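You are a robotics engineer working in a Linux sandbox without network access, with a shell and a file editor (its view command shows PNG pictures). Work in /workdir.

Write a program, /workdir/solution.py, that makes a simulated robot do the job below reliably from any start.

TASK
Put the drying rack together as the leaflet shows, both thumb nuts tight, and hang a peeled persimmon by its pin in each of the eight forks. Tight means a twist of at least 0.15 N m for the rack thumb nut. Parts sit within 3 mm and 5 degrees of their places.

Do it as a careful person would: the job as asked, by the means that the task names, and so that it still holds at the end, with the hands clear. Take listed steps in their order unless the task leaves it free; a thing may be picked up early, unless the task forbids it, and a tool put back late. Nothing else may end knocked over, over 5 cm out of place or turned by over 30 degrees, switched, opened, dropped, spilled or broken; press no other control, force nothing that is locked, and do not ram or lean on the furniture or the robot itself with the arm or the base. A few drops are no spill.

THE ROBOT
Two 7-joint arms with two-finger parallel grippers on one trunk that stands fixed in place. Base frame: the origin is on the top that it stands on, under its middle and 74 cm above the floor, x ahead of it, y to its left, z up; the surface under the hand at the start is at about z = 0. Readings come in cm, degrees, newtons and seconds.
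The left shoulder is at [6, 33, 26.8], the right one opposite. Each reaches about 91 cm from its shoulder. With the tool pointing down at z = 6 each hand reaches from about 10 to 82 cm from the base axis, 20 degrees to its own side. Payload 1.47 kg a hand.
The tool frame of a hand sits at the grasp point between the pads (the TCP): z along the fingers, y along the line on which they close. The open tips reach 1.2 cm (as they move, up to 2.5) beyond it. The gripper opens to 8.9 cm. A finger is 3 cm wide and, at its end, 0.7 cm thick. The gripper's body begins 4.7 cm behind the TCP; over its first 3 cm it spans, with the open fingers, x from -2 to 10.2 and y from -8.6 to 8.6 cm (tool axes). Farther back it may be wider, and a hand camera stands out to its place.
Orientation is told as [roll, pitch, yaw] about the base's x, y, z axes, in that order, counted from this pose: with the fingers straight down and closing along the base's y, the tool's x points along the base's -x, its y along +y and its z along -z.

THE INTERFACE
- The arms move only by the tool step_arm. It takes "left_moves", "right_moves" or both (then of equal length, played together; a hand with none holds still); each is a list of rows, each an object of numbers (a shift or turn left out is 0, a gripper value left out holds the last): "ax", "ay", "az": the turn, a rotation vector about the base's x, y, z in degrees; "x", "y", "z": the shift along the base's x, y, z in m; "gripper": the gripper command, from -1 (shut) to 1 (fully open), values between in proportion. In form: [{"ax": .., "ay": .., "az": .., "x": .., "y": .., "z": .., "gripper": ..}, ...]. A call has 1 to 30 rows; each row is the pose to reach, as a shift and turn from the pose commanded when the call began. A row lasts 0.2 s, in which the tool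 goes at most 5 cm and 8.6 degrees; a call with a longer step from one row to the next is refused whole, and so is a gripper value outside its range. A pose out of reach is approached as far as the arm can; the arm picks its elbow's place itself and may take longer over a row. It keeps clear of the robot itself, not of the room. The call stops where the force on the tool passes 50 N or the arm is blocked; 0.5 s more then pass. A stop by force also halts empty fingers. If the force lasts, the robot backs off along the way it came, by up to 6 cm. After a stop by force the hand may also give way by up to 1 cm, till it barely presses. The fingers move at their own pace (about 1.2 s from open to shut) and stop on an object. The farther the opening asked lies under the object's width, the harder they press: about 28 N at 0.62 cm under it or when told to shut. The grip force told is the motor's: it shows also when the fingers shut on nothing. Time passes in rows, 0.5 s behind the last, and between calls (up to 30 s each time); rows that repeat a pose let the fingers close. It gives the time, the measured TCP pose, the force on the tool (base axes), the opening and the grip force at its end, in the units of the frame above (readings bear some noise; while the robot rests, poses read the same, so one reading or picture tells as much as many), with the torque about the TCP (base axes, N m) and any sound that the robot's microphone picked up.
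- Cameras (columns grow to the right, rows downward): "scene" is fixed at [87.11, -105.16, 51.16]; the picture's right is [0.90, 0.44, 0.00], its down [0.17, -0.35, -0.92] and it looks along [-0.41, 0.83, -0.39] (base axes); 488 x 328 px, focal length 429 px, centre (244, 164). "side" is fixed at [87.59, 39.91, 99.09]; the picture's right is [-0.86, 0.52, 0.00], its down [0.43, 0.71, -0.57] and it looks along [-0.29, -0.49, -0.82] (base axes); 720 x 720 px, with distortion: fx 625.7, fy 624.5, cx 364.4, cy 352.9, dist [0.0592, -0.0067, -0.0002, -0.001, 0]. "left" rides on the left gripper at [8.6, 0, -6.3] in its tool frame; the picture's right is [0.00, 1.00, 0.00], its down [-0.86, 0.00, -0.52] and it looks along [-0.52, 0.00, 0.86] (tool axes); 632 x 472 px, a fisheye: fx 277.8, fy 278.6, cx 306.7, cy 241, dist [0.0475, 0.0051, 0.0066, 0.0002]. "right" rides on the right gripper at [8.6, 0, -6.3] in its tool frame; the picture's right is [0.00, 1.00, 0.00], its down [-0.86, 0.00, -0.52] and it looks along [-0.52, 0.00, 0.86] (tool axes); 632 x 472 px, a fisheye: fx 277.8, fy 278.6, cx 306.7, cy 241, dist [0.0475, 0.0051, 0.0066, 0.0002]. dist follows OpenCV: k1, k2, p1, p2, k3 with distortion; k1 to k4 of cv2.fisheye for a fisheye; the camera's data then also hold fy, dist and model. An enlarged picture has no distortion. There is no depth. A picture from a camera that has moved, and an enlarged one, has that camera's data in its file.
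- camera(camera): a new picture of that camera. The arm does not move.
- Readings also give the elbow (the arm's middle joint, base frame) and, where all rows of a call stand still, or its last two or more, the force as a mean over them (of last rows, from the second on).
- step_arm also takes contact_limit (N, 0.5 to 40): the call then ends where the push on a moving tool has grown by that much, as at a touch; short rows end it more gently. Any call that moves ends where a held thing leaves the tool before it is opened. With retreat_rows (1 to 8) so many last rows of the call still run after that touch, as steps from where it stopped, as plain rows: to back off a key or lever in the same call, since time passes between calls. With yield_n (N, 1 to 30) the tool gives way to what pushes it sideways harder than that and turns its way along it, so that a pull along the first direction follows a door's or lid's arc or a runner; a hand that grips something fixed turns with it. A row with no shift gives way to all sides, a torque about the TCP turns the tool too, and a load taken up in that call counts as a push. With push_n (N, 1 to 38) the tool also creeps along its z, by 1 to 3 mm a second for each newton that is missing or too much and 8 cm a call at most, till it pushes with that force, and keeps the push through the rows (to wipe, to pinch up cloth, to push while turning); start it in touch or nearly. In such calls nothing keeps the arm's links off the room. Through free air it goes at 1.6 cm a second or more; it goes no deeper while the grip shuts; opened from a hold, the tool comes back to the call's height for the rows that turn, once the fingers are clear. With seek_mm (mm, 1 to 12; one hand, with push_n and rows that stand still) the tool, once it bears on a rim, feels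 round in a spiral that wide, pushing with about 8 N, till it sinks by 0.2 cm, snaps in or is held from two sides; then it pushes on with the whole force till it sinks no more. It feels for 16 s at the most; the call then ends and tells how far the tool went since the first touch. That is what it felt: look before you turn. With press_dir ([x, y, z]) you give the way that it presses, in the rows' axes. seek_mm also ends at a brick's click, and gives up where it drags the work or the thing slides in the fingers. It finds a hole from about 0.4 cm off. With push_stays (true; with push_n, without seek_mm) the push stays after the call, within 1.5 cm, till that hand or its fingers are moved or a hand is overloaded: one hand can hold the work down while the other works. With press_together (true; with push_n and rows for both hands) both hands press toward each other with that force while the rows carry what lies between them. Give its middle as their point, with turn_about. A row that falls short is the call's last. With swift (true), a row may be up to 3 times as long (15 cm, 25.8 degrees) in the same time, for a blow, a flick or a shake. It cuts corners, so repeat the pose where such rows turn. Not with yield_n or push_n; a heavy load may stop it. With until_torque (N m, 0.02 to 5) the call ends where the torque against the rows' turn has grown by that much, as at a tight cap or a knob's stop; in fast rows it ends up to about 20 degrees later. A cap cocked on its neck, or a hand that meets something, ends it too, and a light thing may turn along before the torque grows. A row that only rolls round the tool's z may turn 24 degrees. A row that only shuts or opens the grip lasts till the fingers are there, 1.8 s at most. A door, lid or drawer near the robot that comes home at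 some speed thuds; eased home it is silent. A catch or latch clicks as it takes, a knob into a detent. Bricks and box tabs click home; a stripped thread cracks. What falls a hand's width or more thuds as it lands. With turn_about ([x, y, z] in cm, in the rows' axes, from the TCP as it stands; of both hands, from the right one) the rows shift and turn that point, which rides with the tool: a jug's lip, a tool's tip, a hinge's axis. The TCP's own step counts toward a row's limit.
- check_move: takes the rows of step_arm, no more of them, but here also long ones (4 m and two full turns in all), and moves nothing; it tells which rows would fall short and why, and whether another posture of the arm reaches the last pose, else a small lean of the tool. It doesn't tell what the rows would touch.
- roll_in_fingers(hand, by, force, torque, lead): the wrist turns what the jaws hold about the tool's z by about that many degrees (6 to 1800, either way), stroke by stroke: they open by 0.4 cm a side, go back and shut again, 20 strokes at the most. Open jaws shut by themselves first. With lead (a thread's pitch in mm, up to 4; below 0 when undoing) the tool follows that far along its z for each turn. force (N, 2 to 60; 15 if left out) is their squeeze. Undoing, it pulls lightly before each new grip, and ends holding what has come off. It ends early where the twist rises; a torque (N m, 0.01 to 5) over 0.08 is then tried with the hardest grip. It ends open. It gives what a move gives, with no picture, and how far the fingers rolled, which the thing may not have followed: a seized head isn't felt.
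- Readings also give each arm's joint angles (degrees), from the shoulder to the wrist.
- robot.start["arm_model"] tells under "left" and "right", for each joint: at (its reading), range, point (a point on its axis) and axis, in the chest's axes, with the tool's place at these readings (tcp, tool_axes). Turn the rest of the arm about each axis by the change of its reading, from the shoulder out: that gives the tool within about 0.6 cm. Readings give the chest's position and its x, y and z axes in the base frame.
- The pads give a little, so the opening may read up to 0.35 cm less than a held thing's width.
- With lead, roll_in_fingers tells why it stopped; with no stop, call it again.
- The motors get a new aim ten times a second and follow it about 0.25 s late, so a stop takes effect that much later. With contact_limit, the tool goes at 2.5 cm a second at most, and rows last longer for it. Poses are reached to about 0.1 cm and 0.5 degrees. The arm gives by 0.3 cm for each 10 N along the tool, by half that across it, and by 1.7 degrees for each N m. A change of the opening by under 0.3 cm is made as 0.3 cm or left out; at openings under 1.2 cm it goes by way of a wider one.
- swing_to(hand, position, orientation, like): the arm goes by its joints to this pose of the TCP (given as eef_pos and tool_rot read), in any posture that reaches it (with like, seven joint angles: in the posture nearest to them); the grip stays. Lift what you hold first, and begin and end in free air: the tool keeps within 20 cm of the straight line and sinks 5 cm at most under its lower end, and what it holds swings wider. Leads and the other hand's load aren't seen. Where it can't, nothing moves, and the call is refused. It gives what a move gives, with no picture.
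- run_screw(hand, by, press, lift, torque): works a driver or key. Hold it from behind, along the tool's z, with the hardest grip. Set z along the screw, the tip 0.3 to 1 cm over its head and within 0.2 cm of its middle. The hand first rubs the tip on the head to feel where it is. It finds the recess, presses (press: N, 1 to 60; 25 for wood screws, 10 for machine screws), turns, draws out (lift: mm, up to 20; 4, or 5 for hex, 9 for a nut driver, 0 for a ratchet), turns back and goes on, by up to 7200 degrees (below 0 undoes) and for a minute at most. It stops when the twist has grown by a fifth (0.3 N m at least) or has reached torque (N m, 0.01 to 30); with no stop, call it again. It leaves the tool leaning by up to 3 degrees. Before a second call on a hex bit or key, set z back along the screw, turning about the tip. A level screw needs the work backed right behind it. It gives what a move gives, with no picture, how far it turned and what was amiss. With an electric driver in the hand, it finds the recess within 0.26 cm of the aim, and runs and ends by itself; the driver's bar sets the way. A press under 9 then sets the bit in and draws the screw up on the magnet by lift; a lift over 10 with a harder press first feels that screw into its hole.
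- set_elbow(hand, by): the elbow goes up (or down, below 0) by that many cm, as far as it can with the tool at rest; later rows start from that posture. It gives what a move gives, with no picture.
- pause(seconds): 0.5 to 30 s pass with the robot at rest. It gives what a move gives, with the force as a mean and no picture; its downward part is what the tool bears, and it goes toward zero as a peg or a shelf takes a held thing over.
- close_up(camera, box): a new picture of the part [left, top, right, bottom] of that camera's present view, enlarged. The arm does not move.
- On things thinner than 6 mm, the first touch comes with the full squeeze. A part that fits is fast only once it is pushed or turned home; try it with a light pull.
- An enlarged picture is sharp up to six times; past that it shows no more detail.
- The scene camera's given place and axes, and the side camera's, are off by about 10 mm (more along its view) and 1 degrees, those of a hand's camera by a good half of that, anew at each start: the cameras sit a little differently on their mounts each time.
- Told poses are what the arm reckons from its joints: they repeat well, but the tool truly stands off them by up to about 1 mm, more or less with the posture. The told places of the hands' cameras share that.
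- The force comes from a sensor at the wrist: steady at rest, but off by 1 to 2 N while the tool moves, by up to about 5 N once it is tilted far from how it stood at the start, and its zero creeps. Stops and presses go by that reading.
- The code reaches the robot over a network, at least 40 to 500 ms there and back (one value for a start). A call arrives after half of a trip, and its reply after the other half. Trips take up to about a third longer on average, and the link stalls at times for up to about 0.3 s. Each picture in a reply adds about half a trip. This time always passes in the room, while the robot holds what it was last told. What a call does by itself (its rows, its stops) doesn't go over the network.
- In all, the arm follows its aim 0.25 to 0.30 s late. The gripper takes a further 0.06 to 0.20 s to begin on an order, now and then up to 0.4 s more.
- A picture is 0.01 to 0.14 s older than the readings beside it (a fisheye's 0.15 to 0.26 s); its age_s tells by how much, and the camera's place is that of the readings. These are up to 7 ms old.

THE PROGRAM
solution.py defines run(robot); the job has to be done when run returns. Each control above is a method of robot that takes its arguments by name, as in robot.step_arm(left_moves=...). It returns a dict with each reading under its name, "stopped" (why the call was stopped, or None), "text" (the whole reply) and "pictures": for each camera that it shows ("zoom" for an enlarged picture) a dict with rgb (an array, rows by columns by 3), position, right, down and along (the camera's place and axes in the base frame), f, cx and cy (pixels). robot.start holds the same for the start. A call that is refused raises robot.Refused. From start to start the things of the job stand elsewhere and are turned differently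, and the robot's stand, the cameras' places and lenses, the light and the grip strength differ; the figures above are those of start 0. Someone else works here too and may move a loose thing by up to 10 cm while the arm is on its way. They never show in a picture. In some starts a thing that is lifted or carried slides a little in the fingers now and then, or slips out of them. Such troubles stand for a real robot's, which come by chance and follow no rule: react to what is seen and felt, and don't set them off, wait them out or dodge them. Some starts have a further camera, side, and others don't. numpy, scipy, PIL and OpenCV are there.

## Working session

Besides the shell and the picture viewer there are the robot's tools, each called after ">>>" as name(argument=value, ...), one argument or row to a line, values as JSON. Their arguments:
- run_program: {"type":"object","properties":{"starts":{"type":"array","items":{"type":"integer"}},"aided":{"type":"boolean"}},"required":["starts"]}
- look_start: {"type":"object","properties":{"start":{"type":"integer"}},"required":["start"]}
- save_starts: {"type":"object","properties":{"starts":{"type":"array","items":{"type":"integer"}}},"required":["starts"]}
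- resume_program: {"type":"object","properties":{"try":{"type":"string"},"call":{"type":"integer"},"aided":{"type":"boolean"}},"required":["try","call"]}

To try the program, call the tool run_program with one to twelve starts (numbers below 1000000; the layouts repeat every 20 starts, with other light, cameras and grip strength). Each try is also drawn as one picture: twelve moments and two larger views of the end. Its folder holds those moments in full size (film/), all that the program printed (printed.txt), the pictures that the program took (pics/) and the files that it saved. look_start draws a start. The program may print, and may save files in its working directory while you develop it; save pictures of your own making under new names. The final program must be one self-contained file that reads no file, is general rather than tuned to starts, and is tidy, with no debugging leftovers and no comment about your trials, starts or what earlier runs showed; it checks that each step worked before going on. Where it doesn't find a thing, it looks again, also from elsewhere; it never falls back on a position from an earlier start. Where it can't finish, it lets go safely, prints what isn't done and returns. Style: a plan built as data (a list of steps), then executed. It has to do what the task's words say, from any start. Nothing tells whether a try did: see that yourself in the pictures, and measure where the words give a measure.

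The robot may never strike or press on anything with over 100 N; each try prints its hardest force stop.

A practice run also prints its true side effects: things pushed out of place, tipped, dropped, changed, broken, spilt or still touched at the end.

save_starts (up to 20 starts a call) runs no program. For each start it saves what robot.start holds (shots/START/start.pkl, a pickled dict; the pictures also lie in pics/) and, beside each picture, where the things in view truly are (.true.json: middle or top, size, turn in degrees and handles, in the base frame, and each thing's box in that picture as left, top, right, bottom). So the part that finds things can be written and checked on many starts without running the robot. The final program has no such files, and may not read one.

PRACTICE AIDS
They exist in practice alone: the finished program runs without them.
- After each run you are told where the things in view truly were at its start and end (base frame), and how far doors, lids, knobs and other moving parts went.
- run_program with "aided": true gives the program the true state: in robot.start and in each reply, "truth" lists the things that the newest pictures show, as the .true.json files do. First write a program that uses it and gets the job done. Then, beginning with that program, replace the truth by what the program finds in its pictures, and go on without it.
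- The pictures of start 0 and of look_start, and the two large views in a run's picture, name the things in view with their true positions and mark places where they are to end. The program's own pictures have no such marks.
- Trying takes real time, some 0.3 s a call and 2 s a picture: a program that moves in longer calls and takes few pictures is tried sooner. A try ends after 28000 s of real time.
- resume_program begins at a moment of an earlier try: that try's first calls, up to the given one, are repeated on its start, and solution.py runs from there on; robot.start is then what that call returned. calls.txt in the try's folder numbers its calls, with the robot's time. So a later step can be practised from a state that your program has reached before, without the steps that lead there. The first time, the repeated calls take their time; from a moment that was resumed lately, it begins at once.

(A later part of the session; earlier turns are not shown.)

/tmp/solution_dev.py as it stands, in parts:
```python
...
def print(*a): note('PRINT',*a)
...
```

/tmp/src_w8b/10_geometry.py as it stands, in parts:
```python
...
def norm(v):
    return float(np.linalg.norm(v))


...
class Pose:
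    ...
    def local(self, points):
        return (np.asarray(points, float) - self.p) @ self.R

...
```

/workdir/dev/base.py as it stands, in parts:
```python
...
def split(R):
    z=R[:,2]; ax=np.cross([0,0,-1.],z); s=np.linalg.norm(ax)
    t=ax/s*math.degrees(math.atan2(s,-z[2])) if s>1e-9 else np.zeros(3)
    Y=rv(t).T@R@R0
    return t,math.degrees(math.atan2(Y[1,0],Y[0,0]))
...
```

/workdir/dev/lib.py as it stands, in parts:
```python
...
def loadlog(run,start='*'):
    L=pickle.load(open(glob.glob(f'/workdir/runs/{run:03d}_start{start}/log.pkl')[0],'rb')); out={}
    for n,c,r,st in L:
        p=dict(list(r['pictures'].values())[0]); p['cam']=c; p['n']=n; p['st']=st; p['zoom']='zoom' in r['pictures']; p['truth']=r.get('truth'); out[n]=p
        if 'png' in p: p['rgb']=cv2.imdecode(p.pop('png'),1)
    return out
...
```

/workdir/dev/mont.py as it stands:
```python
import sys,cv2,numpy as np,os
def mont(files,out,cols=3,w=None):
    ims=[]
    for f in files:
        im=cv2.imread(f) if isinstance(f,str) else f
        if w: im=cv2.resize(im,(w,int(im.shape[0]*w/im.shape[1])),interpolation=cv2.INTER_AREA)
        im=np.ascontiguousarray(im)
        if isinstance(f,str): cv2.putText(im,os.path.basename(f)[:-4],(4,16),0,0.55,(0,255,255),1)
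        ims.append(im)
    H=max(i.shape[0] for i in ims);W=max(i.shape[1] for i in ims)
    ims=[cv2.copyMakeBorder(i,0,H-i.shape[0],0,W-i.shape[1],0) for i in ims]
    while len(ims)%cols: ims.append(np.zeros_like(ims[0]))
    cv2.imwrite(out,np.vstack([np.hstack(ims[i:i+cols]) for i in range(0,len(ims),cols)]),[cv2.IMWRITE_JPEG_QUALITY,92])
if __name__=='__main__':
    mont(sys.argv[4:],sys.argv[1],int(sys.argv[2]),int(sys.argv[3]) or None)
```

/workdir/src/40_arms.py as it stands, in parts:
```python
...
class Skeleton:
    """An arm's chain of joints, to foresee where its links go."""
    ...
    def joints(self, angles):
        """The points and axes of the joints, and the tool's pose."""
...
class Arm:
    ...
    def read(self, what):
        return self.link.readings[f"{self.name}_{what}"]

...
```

```bash
cd /workdir; awk '$1>=556 && $1<=602' runs/039_start35/log.txt | grep -v "check_move\|locate\|recognise\|stops so far: 1, the hardest at 80 N$" | cut -c1-250; echo; awk '$1>=660 && $1<=925' runs/039_start28/log.txt | grep  "MOVED\|CONF\|TROUB\|DROP\|locate base\|took" | cut -c1-200
```

```text
562 INSPECTED l thumb nut [45.1  3.2  1.3] t91 sup [0.63, 0.63, 0.63] true [45.3, 3.2, 1.3] t90
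581 ODD l w1.9 lean 60 pitch 90 cost 20.0 tips [-0.24 -1.07  0.95] open 3.9
585    [step_arm] stops so far: 1, the hardest at 80 N | stopped in row 3 (left hand): the force on the tool passed its limit at 80 N (the readings are from after the stop); the commanded pose is now the measured one
585 TROUBLE the left hand was stopped: stopped in row 3 (left hand): the force on the tool passed its limit at 80 N (the readings are from after the stop); the commanded pose is now the measured one
585 PRINT the thumb nut at the first stud: the left hand was stopped: stopped in row 3 (left hand): the force on the tool passed its limit at 80 N (the readings are from after the stop); the commanded pose is now the measured one
591 MOVED drying rack base [54.7 -8.7  2.4] yaw 91.0 tilt 0 0.8
591 MOVED rack post [ 54.7 -16.8   8.6] yaw -179.0 tilt 0 0.7
591 MOVED rack post [54.6 -0.7  8.6] yaw 90.0 tilt 0 0.8
591 MOVED fork rail [54.8 -8.8 13.3] yaw 91.0 tilt 0 0.9
602 TROUBLE the rack's base isn't to be seen
602 PRINT the thumb nut at the first stud: the rack's base isn't to be seen

669 took persimmon open 3.6 r [63.64, -31.45, 10.93] [-0.1, 0.0, -175.0] F [-0.1, -0.3, -1.1] T [0.05, -0.05, -0.01] o 1.51 g 4.9 q [-6, 28, 9, 100, -5, 53, 0]
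681 MOVED peeled persimmon [65.9 -5.2 10. ] yaw 54.0 tilt 0 6.0
681 CONFIRMED fork 1 [0.31 0.21 0.03] t0.4 time 1576.7
692 took persimmon open 3.6 l [62.98, 15.08, 10.89] [0.2, -0.4, 175.0] F [0.2, -0.3, -0.4] T [0.09, 0.04, -0.02] o 1.48 g 4.2 q [16, 32, 2, 94, -1, 55, 13]
703 MOVED peeled persimmon [57.9 -4.3 10. ] yaw -143.0 tilt 1 6.4
703 CONFIRMED fork 2 [ 0.29  0.48 -0.02] t0.7 time 1625.1
713 took persimmon open 3.6 l [54.56, 15.03, 10.91] [0.2, -0.4, 146.0] F [0.2, -0.3, -0.7] T [0.09, 0.04, -0.03] o 1.51 g 5.1 q [16, 18, 4, 115, -2, 48, -13]
724 MOVED peeled persimmon [50.1 -3.3 10. ] yaw -75.0 tilt 1 6.5
724 CONFIRMED fork 3 [ 0.17  0.68 -0.02] t0.9 time 1670.9
736 took persimmon open 3.6 r [54.7, -30.33, 10.92] [0.1, 0.3, -176.5] F [-0.2, -0.3, -1.3] T [0.04, -0.05, -0.01] o 1.51 g 5.4 q [-8, 12, 12, 123, -4, 45, 2]
748 MOVED peeled persimmon [42.1 -2.4 10. ] yaw -13.0 tilt 1 6.5
748 CONFIRMED fork 4 [ 0.33  0.93 -0.04] t0.5 time 1721.7
759 took persimmon open 3.6 r [62.71, -39.58, 10.91] [0.0, -0.1, 175.4] F [-0.4, -0.3, -0.9] T [0.04, -0.08, -0.02] o 1.51 g 4.3 q [-9, 27, 3, 102, -2, 52, -1]
763 DROP persimmon [ 63.4 -30.1  10.8] base [-12.8  20.8   8.6]
763 TROUBLE injected
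768 MOVED peeled persimmon [ 62.7 -35.4   3.8] yaw 146.0 tilt 0 4.0
779 locate base [53.52 -8.26  0.03] y173.8 t0.3 sup 0.59 moved [-0.25 -0.5   0.02]
779 locate base [53.53 -8.27  0.04] y173.8 t0.2 sup 0.59 moved [-0.07  0.13  0.04]
793 took persimmon open 3.6 r [62.76, -35.34, 10.93] [-0.1, -0.1, 173.5] F [0.0, -0.5, -1.1] T [0.08, -0.04, -0.02] o 1.51 g 5.1 q [-6, 26, 4, 102, -2, 52, 5]
805 MOVED peeled persimmon [ 64.8 -14.1  10.1] yaw -124.0 tilt 1 6.0
805 CONFIRMED fork 5 [0.07 0.03 0.07] t0.9 time 1844.8
816 took persimmon open 3.6 r [61.67, -47.76, 10.91] [-0.3, -0.2, 156.0] F [0.1, -0.5, -0.6] T [0.08, -0.01, -0.01] o 1.48 g 5.1 q [-8, 28, -8, 100, 5, 53, 6]
828 MOVED peeled persimmon [ 56.9 -13.3  10.1] yaw -170.0 tilt 0 5.9
828 CONFIRMED fork 6 [0.03 0.04 0.07] t0.6 time 1896.7
839 took persimmon open 3.6 r [53.66, -38.52, 10.9] [-0.2, 0.2, -175.0] F [0.1, -0.8, -1.2] T [0.12, -0.01, -0.01] o 1.48 g 3.4 q [2, 11, -9, 124, 3, 44, -14]
843 DROP persimmon [ 50.3 -25.2  10.8] base [ 1.4 17.2  8.6]
843 TROUBLE injected
848 MOVED peeled persimmon [ 51.4 -30.2   3.8] yaw -101.0 tilt 0 3.2
870 took persimmon open 3.6 r [51.48, -30.2, 10.99] [-0.2, 0.1, -171.6] F [-0.1, -0.3, -1.2] T [0.07, -0.04, 0.0] o 1.51 g 4.2 q [10, 7, -7, 130, 2, 43, -6]
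882 MOVED peeled persimmon [ 49.  -12.5  10.1] yaw -26.0 tilt 0 5.8
882 CONFIRMED fork 7 [-0.03  0.07  0.03] t0.5 time 2013.7
893 took persimmon open 3.6 r [49.8, -46.87, 10.91] [-0.1, -0.1, 150.3] F [0.0, -0.7, -1.3] T [0.11, -0.03, -0.02] o 1.51 g 4.9 q [1, 8, -19, 129, 4, 44, 9]
905 MOVED peeled persimmon [ 41.1 -11.6  10. ] yaw 47.0 tilt 0 5.8
905 CONFIRMED fork 8 [-0.04  0.11  0.01] t0.1 time 2066.3
909 CONFIRMED fork 1 [-0.01  0.08  0.03] t0.4 time 2076.9
912 CONFIRMED fork 2 [ 0.02  0.06 -0.02] t0.4 time 2082.3
920 TROUBLE the persimmon doesn't sit in fork 3
```

View /workdir/runs/039_start28/film.png

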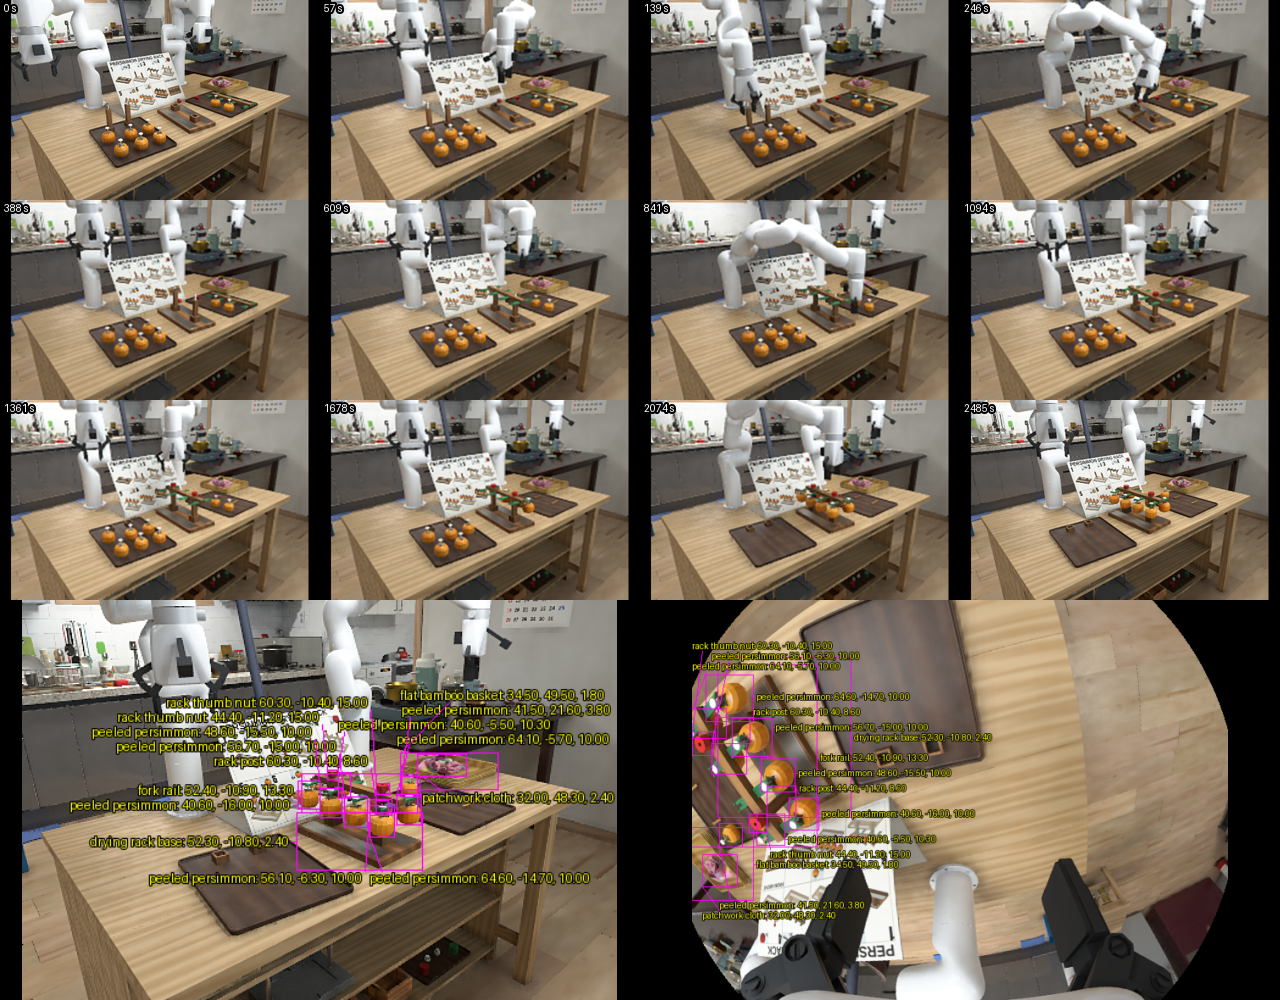

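```bash
cd /workdir; cat dev/peek.py; sed -n 358,372p runs/039_start8/calls.txt | cut -c1-260; sed -n 580,587p runs/039_start35/calls.txt | cut -c1-260; grep "MOVED drying rack base" runs/039_start28/log.txt | head; ls runs/039_start8; grep -l "MOVED drying rack leaflet" runs/0[23]*/log.txt
```

```text
import cv2,numpy as np
def run(robot):
    print(robot.start['text'][:1500])
    for cam in ('scene','side'):
        try: cv2.imwrite(f'peek_{cam}.png',np.asarray(robot.camera(camera=cam)['pictures'][cam]['rgb'])[:,:,::-1])
        except Exception as e: print(cam,e)
    cv2.imwrite('peek_zoom.png',np.asarray(robot.close_up(camera='scene',box=[0,0,300,240])['pictures']['zoom']['rgb'])[:,:,::-1])
358 826.7 s step_arm
359 827.8 s step_arm
360 827.9 s close_up
361 842.4 s step_arm
362 846.9 s step_arm
363 848.3 s set_elbow
364 852.3 s swing_to
365 853.4 s pause
366 853.4 s check_move
367 854.7 s check_move
368 856.1 s step_arm
369 861.0 s step_arm
370 861.1 s close_up
371 862.3 s step_arm
372 864.5 s step_arm
580 1341.4 s check_move
581 1341.9 s check_move
582 1343.6 s step_arm
583 1348.8 s step_arm
584 1353.9 s step_arm
585 1354.9 s step_arm
586 1355.0 s check_move
587 1357.4 s step_arm
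547 MOVED drying rack base [53.3 -8.3  2.4] yaw -6.0 tilt 0 0.6
952 MOVED drying rack base [52.9 -9.5  2.4] yaw -3.0 tilt 0 1.3
1010 MOVED drying rack base [ 52.3 -10.8   2.4] yaw 3.0 tilt 0 1.4
calls.txt
film
film.png
fits.pkl
log.pkl
log.txt
pics
printed.txt
solution.py
runs/020_start9/log.txt
runs/025_start17/log.txt
runs/032_start45/log.txt
runs/032_start46/log.txt
runs/032_start49/log.txt
runs/032_start50/log.txt
runs/039_start17/log.txt
runs/039_start8/log.txt
```

```bash
cd /workdir; for d in 020_start9 025_start17 032_start45 032_start46 032_start49 032_start50 039_start17 039_start8; do grep "MOVED drying rack leaflet" runs/$d/log.txt | while read n rest; do echo "$d $n $rest :: $(awk -v n=$n '$1>=n-12 && $1<=n {printf "%s ", substr($4,1,5)}' runs/$d/calls.txt)"; done; done; awk '$1>=515 && $1<=550' runs/039_start28/log.txt | grep -v "check_move\|locate\|recognise" | cut -c1-200
cat > solution.py <<'E'
import cv2,numpy as np
def run(robot):
    def leaf(tag):
        r=robot.camera(camera='scene'); print(tag,[(t['centre'],t['yaw']) for t in r['truth'] if 'leaf' in t['name']])
    print(robot.start['text'][:900]); leaf('start')
    r=robot.swing_to(hand='right',position=[43.,-46.,35.],orientation=[0,0,160.6],like=[-19.4,0,0,110,0,75,0]); print(r['text'][:900]); leaf('after')
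E
```

```text
020_start9 1653 MOVED drying rack leaflet [24.5 -8.3 13.3] yaw 89.0 tilt 0 0.7 :: step_ step_ step_ close step_ step_ step_ step_ step_ step_ camer step_ camer 
025_start17 908 MOVED drying rack leaflet [ 24.7 -18.4  13.3] yaw 92.0 tilt 0 0.8 :: step_ close step_ step_ close step_ step_ close check step_ step_ step_ close 
025_start17 924 MOVED drying rack leaflet [ 26.9 -21.1  13.3] yaw 92.0 tilt 0 3.5 :: step_ step_ close check step_ step_ close step_ step_ camer step_ step_ close 
025_start17 934 MOVED drying rack leaflet [ 26.3 -21.4  13.3] yaw 94.0 tilt 0 0.7 :: step_ step_ close close step_ step_ step_ step_ check step_ step_ step_ camer 
025_start17 954 MOVED drying rack leaflet [ 28.7 -22.1  13.3] yaw 86.0 tilt 0 2.1 :: step_ step_ step_ camer step_ camer step_ camer step_ swing pause step_ camer 
032_start45 326 MOVED drying rack leaflet [23.7 -6.9 13.3] yaw 91.0 tilt 0 1.1 :: close step_ step_ close step_ step_ close check check step_ step_ step_ close 
032_start46 413 MOVED drying rack leaflet [ 24.4 -13.3  13.3] yaw 92.0 tilt 0 0.6 :: close step_ step_ step_ step_ check check check check check step_ step_ close 
032_start46 751 MOVED drying rack leaflet [ 25.3 -13.3  13.3] yaw 93.0 tilt 0 0.9 :: step_ step_ step_ close step_ step_ step_ step_ check check step_ step_ close 
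032_start49 106 MOVED drying rack leaflet [24.2 -8.1 13.3] yaw 88.0 tilt 0 0.6 :: step_ step_ step_ step_ step_ step_ step_ step_ step_ close step_ step_ close 
032_start50 597 MOVED drying rack leaflet [24.2 -5.9 13.3] yaw 89.0 tilt 0 2.1 :: step_ step_ close step_ step_ step_ close step_ step_ step_ step_ step_ close 
039_start17 229 MOVED drying rack leaflet [ 24.7 -18.4  13.3] yaw 92.0 tilt 0 0.8 :: close step_ step_ step_ step_ step_ step_ step_ set_e swing pause step_ close 
039_start8 370 MOVED drying rack leaflet [24.1 -6.2 13.3] yaw 89.0 tilt 0 1.8 :: step_ step_ close step_ step_ set_e swing pause check check step_ step_ close 
522 ODD r w2.6 lean 15 pitch 75 cost 1.7 tips [-0.34 -0.34  1.9 ] open 4.6
526 settled thumb nut [43.61 18.94  1.82] y-150.2 t90.1 sup [0.69]
530 took thumb nut open 4.6 r [42.4, 21.16, 5.71] [0.4, -15.3, -60.3] F [0.2, -0.4, -0.5] T [0.07, 0.0, -0.01] o 2.59 g 21.6 q [51, 56, 17, 63, -28, 74, -47]
534 in hand thumb nut change [0.06 0.05 0.04 0.05 0.07 0.  ] o 2.59 g 21.9
536    [set_elbow] right hand out of reach, approached as far as the arm can: row 1
536 ELBOW right 8.4->8.4 [54.22 29.19  4.55] [ 42.  65.  10.  83. -18. -26.   2.]
537    [step_arm] stopped in row 9 (right hand): the force on the tool (touch)
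539 ASIDE [55.  30.5  1.9] t15
543    [set_elbow] right hand out of reach, approached as far as the arm can: row 1
543 ELBOW right 14.1->14.1 [ 43.06 -45.97  34.95] [-149.   23.  140.  113.  -14.   85.   14.]
547 MOVED drying rack base [53.3 -8.3  2.4] yaw -6.0 tilt 0 0.6
547 MOVED rack post [45.5 -7.4  8.6] yaw 84.0 tilt 1 0.9
547 MOVED fork rail [53.4 -8.4 13.3] yaw 174.0 tilt 0 0.6
547 MOVED rack thumb nut [54.9 30.2  1.5] yaw -53.0 tilt 0 2.6
550 inspected l thumb nut [54.9 30.2  1.7] t0 sup [0.62, 0.72] true [54.9, 30.2, 1.5] t0
```

>>> resume_program(
  try="039_start8",
  call=363,
  aided=true,
)

```text
start 8: the program ran to its end; ended at 853 s after 3 calls; force stops 0; side effects: none; picture: runs/040_start8/film.png
truly, at the start (base frame, cm): drying rack base middle [53.7, -7.8, 2.4], turned -9.0 degrees; rack post middle [41.2, -41.6, 7.1], turned 83.0 degrees; rack post middle [42.3, -32.6, 7.1], turned 83.0 degrees; fork rail middle [55.3, 26.9, 2.3], turned 179.0 degrees; peeled persimmon middle [61.6, -47.8, 3.8], turned 83.0 degrees; peeled persimmon middle [62.6, -39.6, 3.8], turned 120.0 degrees; peeled persimmon middle [63.5, -31.5, 3.8], turned 157.0 degrees; peeled persimmon middle [49.7, -46.8, 3.8], turned -66.0 degrees; peeled persimmon middle [53.6, -38.5, 3.8], turned -129.0 degrees; peeled persimmon middle [54.6, -30.4, 3.8], turned -92.0 degrees; peeled persimmon middle [63.0, 15.0, 3.8], turned -48.0 degrees; peeled persimmon middle [54.5, 15.0, 3.8], turned -11.0 degrees; rack thumb nut middle [40.2, 16.1, 1.5], turned 10.0 degrees; rack thumb nut middle [35.9, 6.0, 1.3], turned -16.0 degrees; fork rail tray middle [52.5, 22.0, 0.8], turned 90.0 degrees; drying rack leaflet middle [24.0, -8.0, 13.3], turned 90.0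 degrees
truly, at the end (base frame, cm): drying rack base middle [53.7, -7.8, 2.4], turned -9.0 degrees; rack post middle [61.7, -9.0, 8.6], turned 81.0 degrees; rack post middle [45.9, -6.6, 8.6], turned 82.0 degrees; fork rail middle [53.7, -7.9, 13.3], turned 171.0 degrees; peeled persimmon middle [61.6, -47.8, 3.8], turned 83.0 degrees; peeled persimmon middle [62.6, -39.6, 3.8], turned 120.0 degrees; peeled persimmon middle [63.5, -31.5, 3.8], turned 157.0 degrees; peeled persimmon middle [49.7, -46.8, 3.8], turned -66.0 degrees; peeled persimmon middle [53.6, -38.5, 3.8], turned -129.0 degrees; peeled persimmon middle [54.6, -30.4, 3.8], turned -92.0 degrees; peeled persimmon middle [63.0, 15.0, 3.8], turned -48.0 degrees; peeled persimmon middle [54.5, 15.0, 3.8], turned -11.0 degrees; rack thumb nut middle [40.2, 16.1, 1.5], turned 10.0 degrees; rack thumb nut middle [45.8, 14.3, 1.5], turned 91.0 degrees; patchwork cloth middle [32.0, 48.3, 2.4], its own corners [[31.7, 49.5, 0.6], [35.0, 59.9, 0.6], [29.1, 44.7, 3.1], [35.2, 43.0, 1.4]], 15% lying open; flat bamboo basket middle [34.5, 49.5, 1.8], turned 90.0 degrees
time_s: 848.3
left_eef_pos: [42.98, 45.97, 34.99]
left_tool_rot: [0.1, 0.1, -160.9]
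left_contact_force: [0.0, 0.0, -0.6]
left_ft_torque: [-0.02, -0.02, -0.01]
left_opening: 1.4
left_gripper_force: 0.1
left_joint angles: [8.6, -18.5, -23.2, 114.0, -7.2, 83.0, 6.5]
left_elbow: [1.6, 35.79, 56.1]
right_eef_pos: [43.03, -46.06, 34.99]
right_tool_rot: [-0.1, 0.2, 160.5]
right_contact_force: [-0.8, -0.4, -2.1]
right_ft_torque: [0.07, -0.13, 0.01]
right_opening: 8.89
right_gripper_force: 0.1
right_joint angles: [-166.4, 19.1, 152.8, 113.9, -8.6, 83.2, 8.2]
right_elbow: [1.5, -36.61, 56.02]
right hand out of reach, approached as far as the arm can: row 1
chest position: [-0.01, -0.02, 26.8]
chest axes: [[1.0, 0.0, 0.0], [0.0, 1.0, 0.0], [0.0, 0.0, 1.0]]
start []
time_s: 852.6
left_eef_pos: [42.98, 45.96, 34.99]
left_tool_rot: [0.1, 0.1, -160.9]
left_contact_force: [0.1, 0.1, -0.7]
left_ft_torque: [-0.03, -0.01, -0.01]
left_opening: 1.4
left_gripper_force: 0.0
left_joint angles: [8.6, -18.5, -23.2, 114.0, -7.1, 83.0, 6.5]
left_elbow: [1.6, 35.79, 56.1]
right_eef_pos: [42.94, -46.02, 34.98]
right_tool_rot: [-0.1, 0.0, 160.8]
right_contact_force: [-0.9, -0.2, -2.3]
right_ft_torque: [0.03, -0.13, 0.0]
right_opening: 8.89
right_gripper_force: 0.1
right_joint angles: [-19.2, -16.7, -0.2, 114.0, 0.0, 82.6, -0.2]
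right_elbow: [2.81, -31.89, 56.41]
chest position: [-0.01, -0.02, 26.8]
chest axes: [[1.0, -0.0001, 0.0], [0.0001, 1.0, 0.0], [0.0, 0.0, 1.0]]
after []
```

```bash
cd /workdir; cat > /tmp/t20.py <<'E'
exec(open('/workdir/dev/lib.py').read())
for run,s,upto in ((39,8,372),(39,17,232),(32,45,330),(32,46,415),(32,46,755),(32,49,108),(32,50,600)):
    L=pickle.load(open(f'/workdir/runs/{run:03d}_start{s}/log.pkl','rb'))
    seen=[(n,t['centre'],t['yaw']) for n,c,r,st in L for t in (r['truth'] or []) if 'leaf' in t['name'] and n<=upto]
    print(run,s,seen[-4:])
    a=[x for x in seen if norm(np.array(x[1])-seen[-1][1])>0.3][-1][0]
    for l in open(f'/workdir/runs/{run:03d}_start{s}/log.txt'):
        w=l.split()
        if w and w[0].isdigit() and a<=int(w[0])<=upto and any(k in l for k in ('ODD','took','ASIDE','leant','ELBOW','NEAR','TROUBLE')): print('    ',l[:210].rstrip())
E
python3 /tmp/t20.py
```

```text
39 8 [(353, [24.0, -8.0, 13.3], 90.0), (356, [24.0, -8.0, 13.3], 90.0), (360, [24.0, -8.0, 13.3], 90.0), (370, [24.1, -6.2, 13.3], 89.0)]
     363 ELBOW right 13.5->13.5 [ 43.03 -46.07  34.98] [-166.   19.  153.  114.   -9.   83.    8.]
     367 ODD l w2.6 lean 15 pitch 165 cost 14.9 tips [-0.57 -0.57  1.23] open 4.6
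39 17 [(138, [24.0, -18.0, 13.3], 90.0), (199, [24.0, -18.0, 13.3], 90.0), (229, [24.7, -18.4, 13.3], 92.0), (232, [24.7, -18.4, 13.3], 92.0)]
     205 ODD r w2.6 lean 30 pitch 60 cost 1.8 tips [-0.06 -0.06  1.3 ] open 4.6
     212 took thumb nut open 4.6 r [59.77, -4.95, 5.59] [1.0, -30.4, -29.8] F [0.2, -0.1, -1.1] T [-0.03, -0.06, 0.0] o 2.6 g 28.1 q [25, 33, 10, 106, -56, 39, -74]
     221 ASIDE [41.5 17.   1.9] t15
     225 ELBOW right 12.8->12.8 [ 42.89 -45.99  34.98] [-148.   23.  139.  113.  -15.   85.   14.]
32 45 [(314, [24.8, -6.8, 13.3], 90.0), (317, [24.8, -6.8, 13.3], 90.0), (320, [24.8, -6.8, 13.3], 90.0), (326, [23.7, -6.9, 13.3], 91.0)]
     322 ODD r w2.6 lean 17 pitch 6 cost 8.8 tips [-0.   -0.03  0.95] open 3.6
     326 TROUBLE the thumb nut has moved
32 46 [(315, [23.8, -13.1, 13.3], 90.0), (324, [23.8, -13.1, 13.3], 90.0), (332, [23.8, -13.1, 13.3], 90.0), (413, [24.4, -13.3, 13.3], 92.0)]
     336 ASIDE [ 40.  -17.5   0.7] t180
     357 ODD r w2.6 lean 60 pitch 120 cost 10.8 tips [0.   0.29 0.41] open 3.6
     362    [step_arm] the right forearm leant on something, up to 37 N | stops so far: 1 | stopped in row 21 (right hand): the arm was blocked (upper arm on something outside); the commanded pose is now the measure
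     362 TROUBLE the right hand was stopped: stopped in row 21 (right hand): the arm was blocked (upper arm on something outside); the commanded pose is now the measured one
     364    [step_arm] the right forearm leant on something, up to 5 N | stops so far: 1
     395 ODD r w2.6 lean 60 pitch 120 cost 13.5 tips [ 0.29 -0.    0.4 ] open 3.6
     403    [step_arm] the right forearm leant on something, up to 5 N | stops so far: 1
     404    [step_arm] the right forearm leant on something, up to 8 N | stops so far: 1
     405    [step_arm] the right forearm leant on something, up to 8 N | stops so far: 1
     405 took thumb nut open 3.6 r [39.95, -15.6, 4.75] [0.2, 60.2, 89.4] F [2.7, -0.6, 2.2] T [0.38, 0.19, -0.42] o 2.59 g 27.9 q [-81, -58, 122, 112, 4, 77, 126]
32 46 [(489, [24.4, -13.3, 13.3], 92.0), (500, [24.4, -13.3, 13.3], 92.0), (581, [24.4, -13.3, 13.3], 92.0), (751, [25.3, -13.3, 13.3], 93.0)]
     598 took thumb nut open 4.6 r [44.41, 19.73, 5.7] [-0.2, 0.0, -134.5] F [-0.3, 0.2, 0.1] T [-0.05, -0.04, 0.01] o 2.59 g 28.0 q [39, 49, 21, 77, -18, 58, 18]
     707 took persimmon open 3.6 r [61.87, -46.42, 10.89] [0.0, 0.2, 168.6] F [-0.3, 0.4, -1.0] T [-0.08, -0.04, 0.02] o 1.51 g 4.8 q [-9, 27, -6, 101, 3, 52, -4]
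     711 TROUBLE injected
     738 ODD r w5.0 lean 30 pitch 135 cost 23.5 tips [-0.08 -0.01  3.2 ] open 6.0
     740    [step_arm] the right upper arm leant on something, up to 27 N | stops so far: 1
     741    [step_arm] the right upper arm leant on something, up to 40 N | hardest press of base, trunk or arm so far: 40 N | stops so far: 1
     743    [step_arm] the right upper arm leant on something, up to 40 N | hardest press of base, trunk or arm so far: 40 N | stops so far: 1
     744    [step_arm] the right upper arm leant on something, up to 23 N | hardest press of base, trunk or arm so far: 40 N | stops so far: 1
     746 took persimmon open 6.0 r [66.94, -18.09, 6.23] [-27.8, 13.5, -113.7] F [-0.2, 2.0, -2.6] T [-0.16, 0.08, 0.14] o 4.87 g 4.9 q [-4, 61, 18, 54, 9, 84, -65]
     755 ASIDE [44.5 15.5  3.2] t116
32 49 [(39, [23.6, -7.9, 13.3], 87.0), (43, [23.6, -7.9, 13.3], 87.0), (45, [23.6, -7.9, 13.3], 87.0), (106, [24.2, -8.1, 13.3], 88.0)]
     59 took post open 4.0 r [42.75, -42.21, 13.25] [0.1, -0.1, 179.2] F [0.5, -0.3, -0.3] T [0.04, 0.08, 0.0] o 2.0 g 24.9 q [-28, -9, 14, 144, 3, 45, -16]
     62 TROUBLE injected
     89 took post open 4.0 r [45.83, -37.86, 13.23] [-0.2, 0.2, 100.3] F [0.0, 0.1, -0.3] T [-0.01, -0.01, 0.0] o 2.0 g 24.9 q [-29, -6, 22, 140, 3, 45, 71]
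32 50 [(557, [24.0, -8.0, 13.3], 90.0), (565, [24.0, -8.0, 13.3], 90.0), (597, [24.2, -5.9, 13.3], 89.0), (598, [24.2, -5.9, 13.3], 89.0)]
     569 took thumb nut open 4.6 r [42.77, 7.24, 5.95] [-1.0, -30.8, -61.0] F [0.4, -0.4, -0.4] T [0.02, 0.02, -0.03] o 2.61 g 27.8 q [43, 40, 18, 92, -39, 73, -40]
     577 ASIDE [41.5 30.5  1.9] t15
     581    [swing_to] the right upper arm leant on something, up to 6 N
     595 took thumb nut open 4.6 l [41.56, 30.15, 5.68] [-0.2, -0.3, 180.0] F [-0.6, -0.2, -0.7] T [0.04, -0.09, 0.01] o 2.61 g 27.5 q [-7, -2, 11, 152, 0, 30, 4]
```

```bash
cd /workdir; cp dev/peek.py solution.py; python3 - <<'E'
import pickle
S,M,cp,ca=pickle.load(open('/workdir/runs/036_start108/steps.pkl','rb'))
print(M['left']['range'],M['right']['range'])
E
```

```text
[[-175.0, 175.0], [-116.0, 118.0], [-175.0, 175.0], [-3.0, 181.0], [-175.0, 175.0], [-95.0, 178.0], [-175.0, 175.0]] [[-175.0, 175.0], [-116.0, 118.0], [-175.0, 175.0], [-3.0, 181.0], [-175.0, 175.0], [-95.0, 178.0], [-175.0, 175.0]]
```

>>> resume_program(
  try="039_start35",
  call=585,
  aided=true,
)

```text
start 35: the program ran to its end; ended at 1355 s after 3 calls; force stops 1, the hardest at 80 N; side effects: none; picture: runs/041_start35/film.png
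truly, at the start (base frame, cm): drying rack base middle [54.0, -8.3, 2.4], turned 91.0 degrees; rack post middle [41.5, -42.5, 7.1], turned 90.0 degrees; rack post middle [41.5, -33.5, 7.1], turned 90.0 degrees; fork rail middle [52.5, 27.1, 2.3], turned -177.0 degrees; peeled persimmon middle [62.5, -46.2, 3.8], turned 90.0 degrees; peeled persimmon middle [65.7, -36.3, 3.8], turned 165.0 degrees; peeled persimmon middle [67.1, -21.7, 3.3], turned 102.0 degrees; peeled persimmon middle [53.5, -46.2, 3.8], turned -159.0 degrees; peeled persimmon middle [53.5, -38.0, 3.8], turned -122.0 degrees; peeled persimmon middle [53.5, -29.8, 3.8], turned -85.0 degrees; peeled persimmon middle [63.7, 15.7, 3.8], turned -45.0 degrees; peeled persimmon middle [55.2, 15.3, 3.8], turned -8.0 degrees; rack thumb nut middle [45.9, 10.8, 1.5], turned 96.0 degrees; rack thumb nut middle [40.5, 10.5, 1.5], turned 116.0 degrees; drying rack leaflet middle [24.0, -8.0, 13.3], turned 90.0 degrees; persimmon tray middle [52.5, -38.0, 1.3], turned 90.0 degrees
truly, at the end (base frame, cm): drying rack base middle [54.7, -8.7, 2.4], turned 91.0 degrees; rack post middle [54.7, -16.8, 8.6], turned -179.0 degrees; rack post middle [54.6, -0.7, 8.6], turned 90.0 degrees; fork rail middle [54.8, -8.8, 13.3], turned 91.0 degrees; peeled persimmon middle [62.5, -46.2, 3.8], turned 90.0 degrees; peeled persimmon middle [65.7, -36.3, 3.8], turned 165.0 degrees; peeled persimmon middle [67.1, -21.7, 3.3], turned 102.0 degrees; peeled persimmon middle [53.5, -46.2, 3.8], turned -159.0 degrees; peeled persimmon middle [53.5, -38.0, 3.8], turned -122.0 degrees; peeled persimmon middle [53.5, -29.8, 3.8], turned -85.0 degrees; peeled persimmon middle [63.7, 15.7, 3.8], turned -45.0 degrees; peeled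 persimmon middle [55.2, 15.3, 3.8], turned -8.0 degrees; rack thumb nut middle [47.0, 18.7, 1.5], turned 38.0 degrees; rack thumb nut middle [45.3, 3.2, 1.3], turned -102.0 degrees; drying rack leaflet middle [24.0, -8.0, 13.3], turned 90.0 degrees; fork rail tray middle [52.8, 22.1, 0.8], turned 93.0 degrees
time_s: 1354.9
left_eef_pos: [42.71, 0.73, 9.13]
left_tool_rot: [11.7, 56.3, -91.4]
left_contact_force: [0.6, -0.1, -0.6]
left_ft_torque: [0.12, -0.01, 0.16]
left_opening: 3.92
left_gripper_force: 0.1
left_joint angles: [32.2, 52.6, 40.2, 83.2, -58.8, 111.2, 165.9]
left_elbow: [26.01, 16.38, 41.42]
right_eef_pos: [43.1, -45.98, 35.09]
right_tool_rot: [0.6, -0.1, 160.0]
right_contact_force: [-0.5, 0.2, 0.7]
right_ft_torque: [-0.03, -0.09, 0.0]
right_opening: 4.59
right_gripper_force: 0.1
right_joint angles: [-4.0, -16.8, -12.5, 113.5, -4.2, 83.1, 4.5]
right_elbow: [2.39, -33.9, 56.29]
left joints allow a turn about the tool's z of: [340.0, -10.0]
chest position: [0.01, -0.0, 26.79]
chest axes: [[1.0, -0.0002, -0.0001], [0.0002, 1.0, 0.0], [0.0001, 0.0, 1.0]]
stops so far: 1, the hardest at 80 N
stopped in row 3 (left hand): the force on the tool passed its limit at 80 N (the readings are from after the stop); the commanded pose is now the measured one
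```

```bash
cd /workdir; ls runs/041_start35; python3 dev/mont.py /tmp/m.png 2 700 runs/041_start35/peek_*.png
```

```text
calls.txt
film
film.png
peek_scene.png
peek_side.png
peek_zoom.png
pics
printed.txt
solution.py
```

View /tmp/m.png

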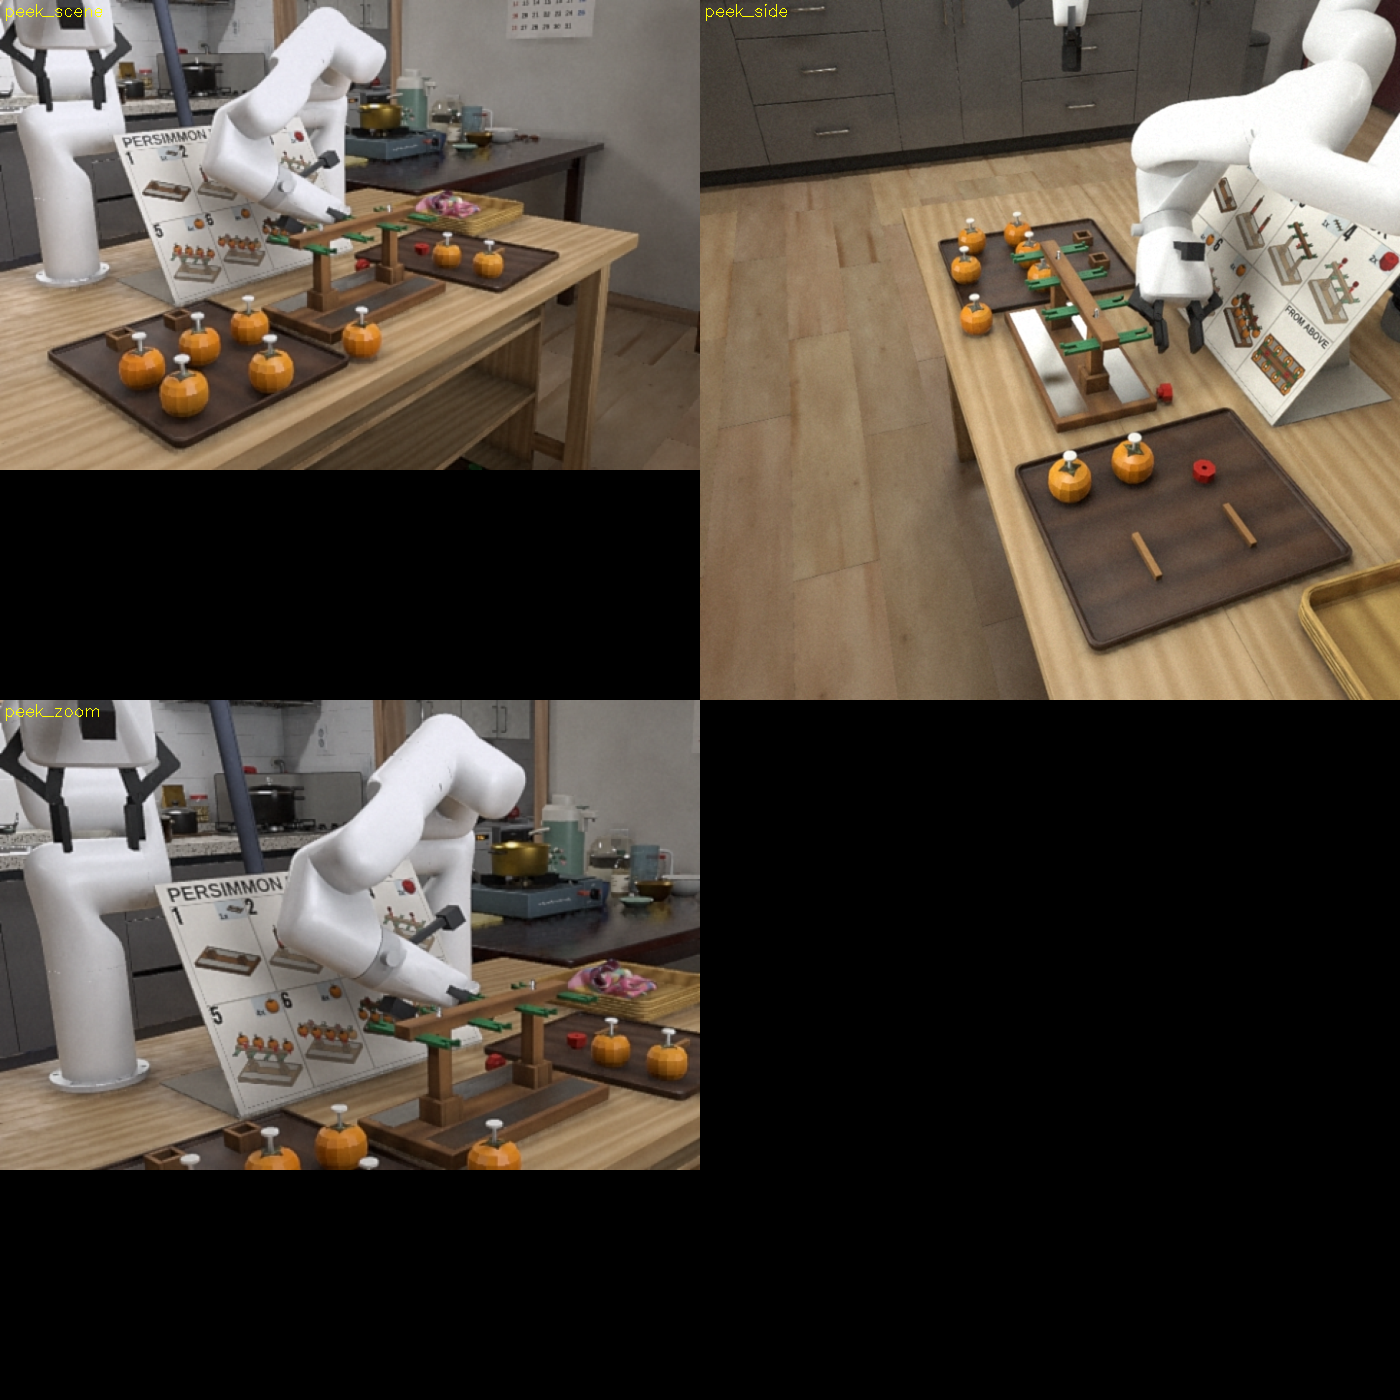

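```bash
cd /workdir; awk '$1>=218 && $1<=290' runs/039_start44/log.txt | grep -v "check_move\|recognise\|loose" | cut -c1-220; cat > /tmp/t21.py <<'E'
exec(open('/workdir/dev/lib.py').read())
S,M,cp,ca=pickle.load(open('/workdir/runs/036_start108/steps.pkl','rb'))
start={'arm_model':M,'chest position':cp,'chest axes':ca}
for n,q in (('right',[42,65,10,83,-18,-26,2]),('left',[-112,-43,152,154,39,-55,26]),('right',[-19,-17,0,114,0,83,0])):
    P,A,T=Skeleton(start,n).joints(np.array(q,float)); print(P,T.p,T.R[:,2],T.local(P[5]),T.local(P[6]))
L=loadlog(39,44)
ks=[k for k in L if 236<k<256]; print(ks)
ims=[]
for k in ks[-4:]: cv2.imwrite(f'/tmp/p{k}.png',L[k]['rgb'][:,:,::-1]); ims.append(f'/tmp/p{k}.png')
os.system('python3 /workdir/dev/mont.py /tmp/m.png 4 400 '+' '.join(ims))
E
python3 /tmp/t21.py; sed -n 1,149p src/37_kinds.py | sed -n 1,125p
```

```text
218 DROP thumb nut [53.9  3.5 17.9] base [ 0.9 -7.9 16.7]
218 TROUBLE injected
218 PRINT the thumb nut at the first stud: injected
223 MOVED rack thumb nut [48.2  7.3  1. ] yaw 30.0 tilt 180 4.4
239 locate nut [48.24  7.31  1.89] y-128.4 t179.7 sup 0.53 moved [-0.06 -0.08  0.12]
242 locate nut [48.25  7.28  1.94] y-172.3 t179.8 sup 0.59 moved [-0.06 -0.11  0.17]
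244 locate nut [48.25  7.27  1.93] y-172.6 t179.9 sup 0.60 moved [-0.06 -0.12  0.15]
244 INSPECTED l thumb nut [48.2  7.3  0.7] t180 sup [0.52, 0.63, 0.58] true [48.2, 7.3, 1.0] t180
247 ODD r w2.6 lean 15 pitch 165 cost 16.9 tips [0.   0.03 1.15] open 4.6
251 settled thumb nut [48.18  7.29  1.99] y-173.3 t179.8 sup [0.61]
253    [step_arm] stopped in row 7 (right hand): the force on the tool (touch)
254 TROUBLE the fingers met something at the thumb nut
254 PRINT the thumb nut at the first stud: the fingers met something at the thumb nut
273 locate nut [48.24  7.3   1.91] y-171.6 t179.6 sup 0.52 moved [-0.08 -0.08  1.94]
276 locate nut [48.24  7.3   1.92] y-172.5 t179.9 sup 0.59 moved [-0.08 -0.08  1.95]
278 locate nut [48.23  7.29  1.91] y-172.2 t179.9 sup 0.60 moved [-0.09 -0.09  1.94]
278 INSPECTED l thumb nut [48.2  7.3  0.7] t180 sup [0.52, 0.63, 0.57] true [48.2, 7.3, 1.0] t180
281 ODD r w2.6 lean 15 pitch 165 cost 18.4 tips [0.   0.03 1.15] open 4.6
285 settled thumb nut [48.18  7.27  1.95] y-173.2 t179.8 sup [0.62]
287    [step_arm] stopped in row 7 (right hand): the force on the tool (touch)
288 TROUBLE the fingers met something at the thumb nut
288 PRINT the thumb nut at the first stud: the fingers met something at the thumb nut
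[[  6.013 -33.008  26.79 ]
 [  6.013 -33.008  26.79 ]
 [ 25.743 -15.227  39.17 ]
 [ 26.764 -13.09   34.481]
 [ 41.127   7.583  10.001]
 [ 41.127   7.583  10.001]
 [ 46.956  18.323  11.61 ]] [53.224 29.599  3.995] [ 0.418  0.753 -0.508] [ -7.594   0.261 -24.686] [ -0.001  -0.004 -14.98 ]
[[ 5.987 32.992 26.79 ]
 [ 5.987 32.992 26.79 ]
 [13.479 14.461 48.225]
 [17.033 12.247 45.058]
 [24.915 20.267 11.796]
 [24.915 20.267 11.796]
 [37.109 18.758 12.779]] [49.886 20.793  5.229] [ 0.853  0.136 -0.504] [ -6.829  -3.338 -24.682] [  0.005  -0.004 -14.98 ]
[[  6.013 -33.008  26.79 ]
 [  6.013 -33.008  26.79 ]
 [ -2.083 -30.218  54.814]
 [  2.664 -31.859  56.352]
 [ 35.703 -43.218  59.87 ]
 [ 35.703 -43.218  59.87 ]
 [ 42.888 -45.69   50.165]] [ 42.888 -45.696  35.185] [ 0. -0. -1.] [ -7.599  -0.004 -24.686] [ -0.001  -0.004 -14.98 ]
[239, 242, 244, 251]
# ------------------------------------------------------- the things of the job

FULL_OPENING, TIPS_UNDER_HEAD = 8.9, 0.3


def tip_reach(opening):
    """How far the finger tips stand beyond the TCP; the fingers swing on 5.5 cm links."""
    return math.sqrt(5.5 ** 2 - (opening / 2 - 0.9) ** 2) - 3.0


@dataclass(eq=False)
class Handle:
    """A line through a part along which the fingers can close on it, and how far past it their tips may go."""

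    point: np.ndarray
    across: np.ndarray
    width: float
    depths: tuple
    cost: float = 0.0
    swings: bool = False


def handles(point, yaws, *details, **more):
    return [Handle(vec(*point), bearing(yaw), *details, **more) for yaw in yaws]


@dataclass(eq=False)
class Grip:
    """Where the finger tips' middle lies on a thing and how the tool is turned; the least tilt it can be set down with."""

    handle: Handle
    tips: Pose
    cost: float = 0.0
    rest_tilt: float = 0.0

    @property
    def width(self):
        return self.handle.width

    @property
    def pivot(self):
        """The point about which the part swings in the fingers."""
        return self.handle.point if self.handle.swings else self.tips.p

    def tool(self, pose):
        return pose @ self.tips @ Pose((0.0, 0.0, -tip_reach(self.width)))


def from_above(handles_, height, cost=0.0):
    """Grips down an upright part with the tips at that height, and the camera on either side."""
    return [Grip(handle, Pose([*handle.point[:2], height], spin(heading(handle.across) + side) @ TOOL_DOWN), cost + handle.cost)
            for handle in handles_ for side in (-90, 90)]


def turned(attitude, yaws):
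    return [level(0, 0, 0, yaw) @ attitude for yaw in yaws]


def tipped(shape, tilt, middle):
    """The shape tipped by that angle and resting on the floor, with its middle over the origin."""
    axes = turn([0, tilt, 0])
    return Pose((-middle * axes[0, 2], 0, -(shape.cloud @ axes[2]).min()), axes)


@dataclass(eq=False)
class Kind:
    """A kind of part: how it looks and lies, how it is taken and set down, and how the tool may be turned to place it."""

    name: str
    shape: Shape
    count: int
    middle: float
    period: float
    tool_yaws: tuple
    colour: str
    coloured: np.ndarray
    rests: list
    landings: list
    handles: list
    top_grips: list
    pinch: float = FULL_OPENING


def post_kind():
    lying = tipped(POST, 90, POST_WOOD / 2)
    flats = [handle for z, cost in ((7.5, 0.0), (5.0, 0.1), (9.3, 0.5), (2.5, 0.3), (1.0, 0.6))
             for handle in handles((0, 0, z), (0, 90), POST_WIDTH, (0.7, 0.0), cost)]
    return Kind("post", POST, 2, POST_WOOD / 2, 90, (0, 90, 180, 270), "wood", POST.skins[0] * [0.6, 0.6, 1],
                rests=[(STANDING_POST_PATTERN, turned(Pose(), range(0, 90, 10))), (LYING_POST_PATTERN, turned(lying, (0, 180)))],
                landings=[(Pose(), 0.0), (lying, 7.0)], handles=flats, top_grips=from_above(flats[:2], POST_WOOD - 2.2))


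def rail_kind():
    bar = [Handle(vec(x, 0, RAIL_THICK / 2), bearing(90), RAIL_WIDTH, (0.55, 0.0), abs(x) / 4)
           for x in (0.0, -POST_PITCH, POST_PITCH)]
    return Kind("rail", RAIL, 1, RAIL_THICK / 2, 180, (0, 180), "green", RAIL.cloud[np.abs(RAIL.cloud[:, 1]) > 1.5],
                rests=[(RAIL_PATTERN, [level(0, 0, z) for z in (0.0, 1.0)])],
                landings=[], handles=bar, top_grips=from_above(bar, 0.25))


def nut_kind():
    lying, overturned = tipped(NUT, 90, 1.2), tipped(NUT, 180, 1.2)
    on_a_face = turned(Pose(), range(0, 45, 9)) + turned(overturned, range(0, 45, 9))
    flats = handles((0, 0, 1.25), range(0, 180, 45), NUT_FLATS, (0.8, 0.3, -0.1))
    faces = Handle(vec(0, 0, NUT_HEIGHT / 2), UP, NUT_HEIGHT, (0.8, 0.3), 0.7)
    return Kind("thumb nut", NUT, 2, 1.2, 45, tuple(range(0, 360, 45)), "red", NUT.skins[0] * [0.8, 0.8, 1],
                rests=[(NUT_PATTERN, on_a_face + turned(lying, range(0, 360, 12)))],
                landings=[(Pose(), 0.0), (tipped(NUT, 15, 1.2), 0.5), (lying, 7.0), (overturned, 14.0)],
                handles=flats + [faces], top_grips=from_above(flats, 0.7) + from_above(flats, 1.2, 0.7))


def fruit_kind():
    """The soft fruit is taken by its pin's head, and by its body only where the head can't be got at."""
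    lying = tipped(FRUIT, 116, FRUIT_MIDDLE)
    leaning = [(tipped(FRUIT, tilt, FRUIT_MIDDLE), cost) for tilt, cost in ((20, 0.3), (40, 1.0))]
    head = handles((0, 0, FRUIT_HEIGHT - HEAD_THICK / 2), range(0, 180, 30), HEAD_WIDTH, (0.6, 0.45), swings=True)
    body = handles((0, 0, FRUIT_MIDDLE), range(0, 180, 30), 5.0, (1.2, 0.7), 15.0)
    return Kind("persimmon", FRUIT, 8, FRUIT_MIDDLE, 1, (90, 270), "orange", FRUIT.skins[0] * [0.8, 0.8, 0.9],
                rests=[(FRUIT_PATTERN, [Pose()] + turned(lying, range(0, 360, 15)))],
                landings=[(Pose(), 0.0), *leaning, (lying, 4.0)],
                handles=head + body, top_grips=from_above(head, FRUIT_HEIGHT - HEAD_THICK - TIPS_UNDER_HEAD), pinch=0.3)


KINDS = RAILS, FRUITS, NUTS, POSTS = rail_kind(), fruit_kind(), nut_kind(), post_kind()
```

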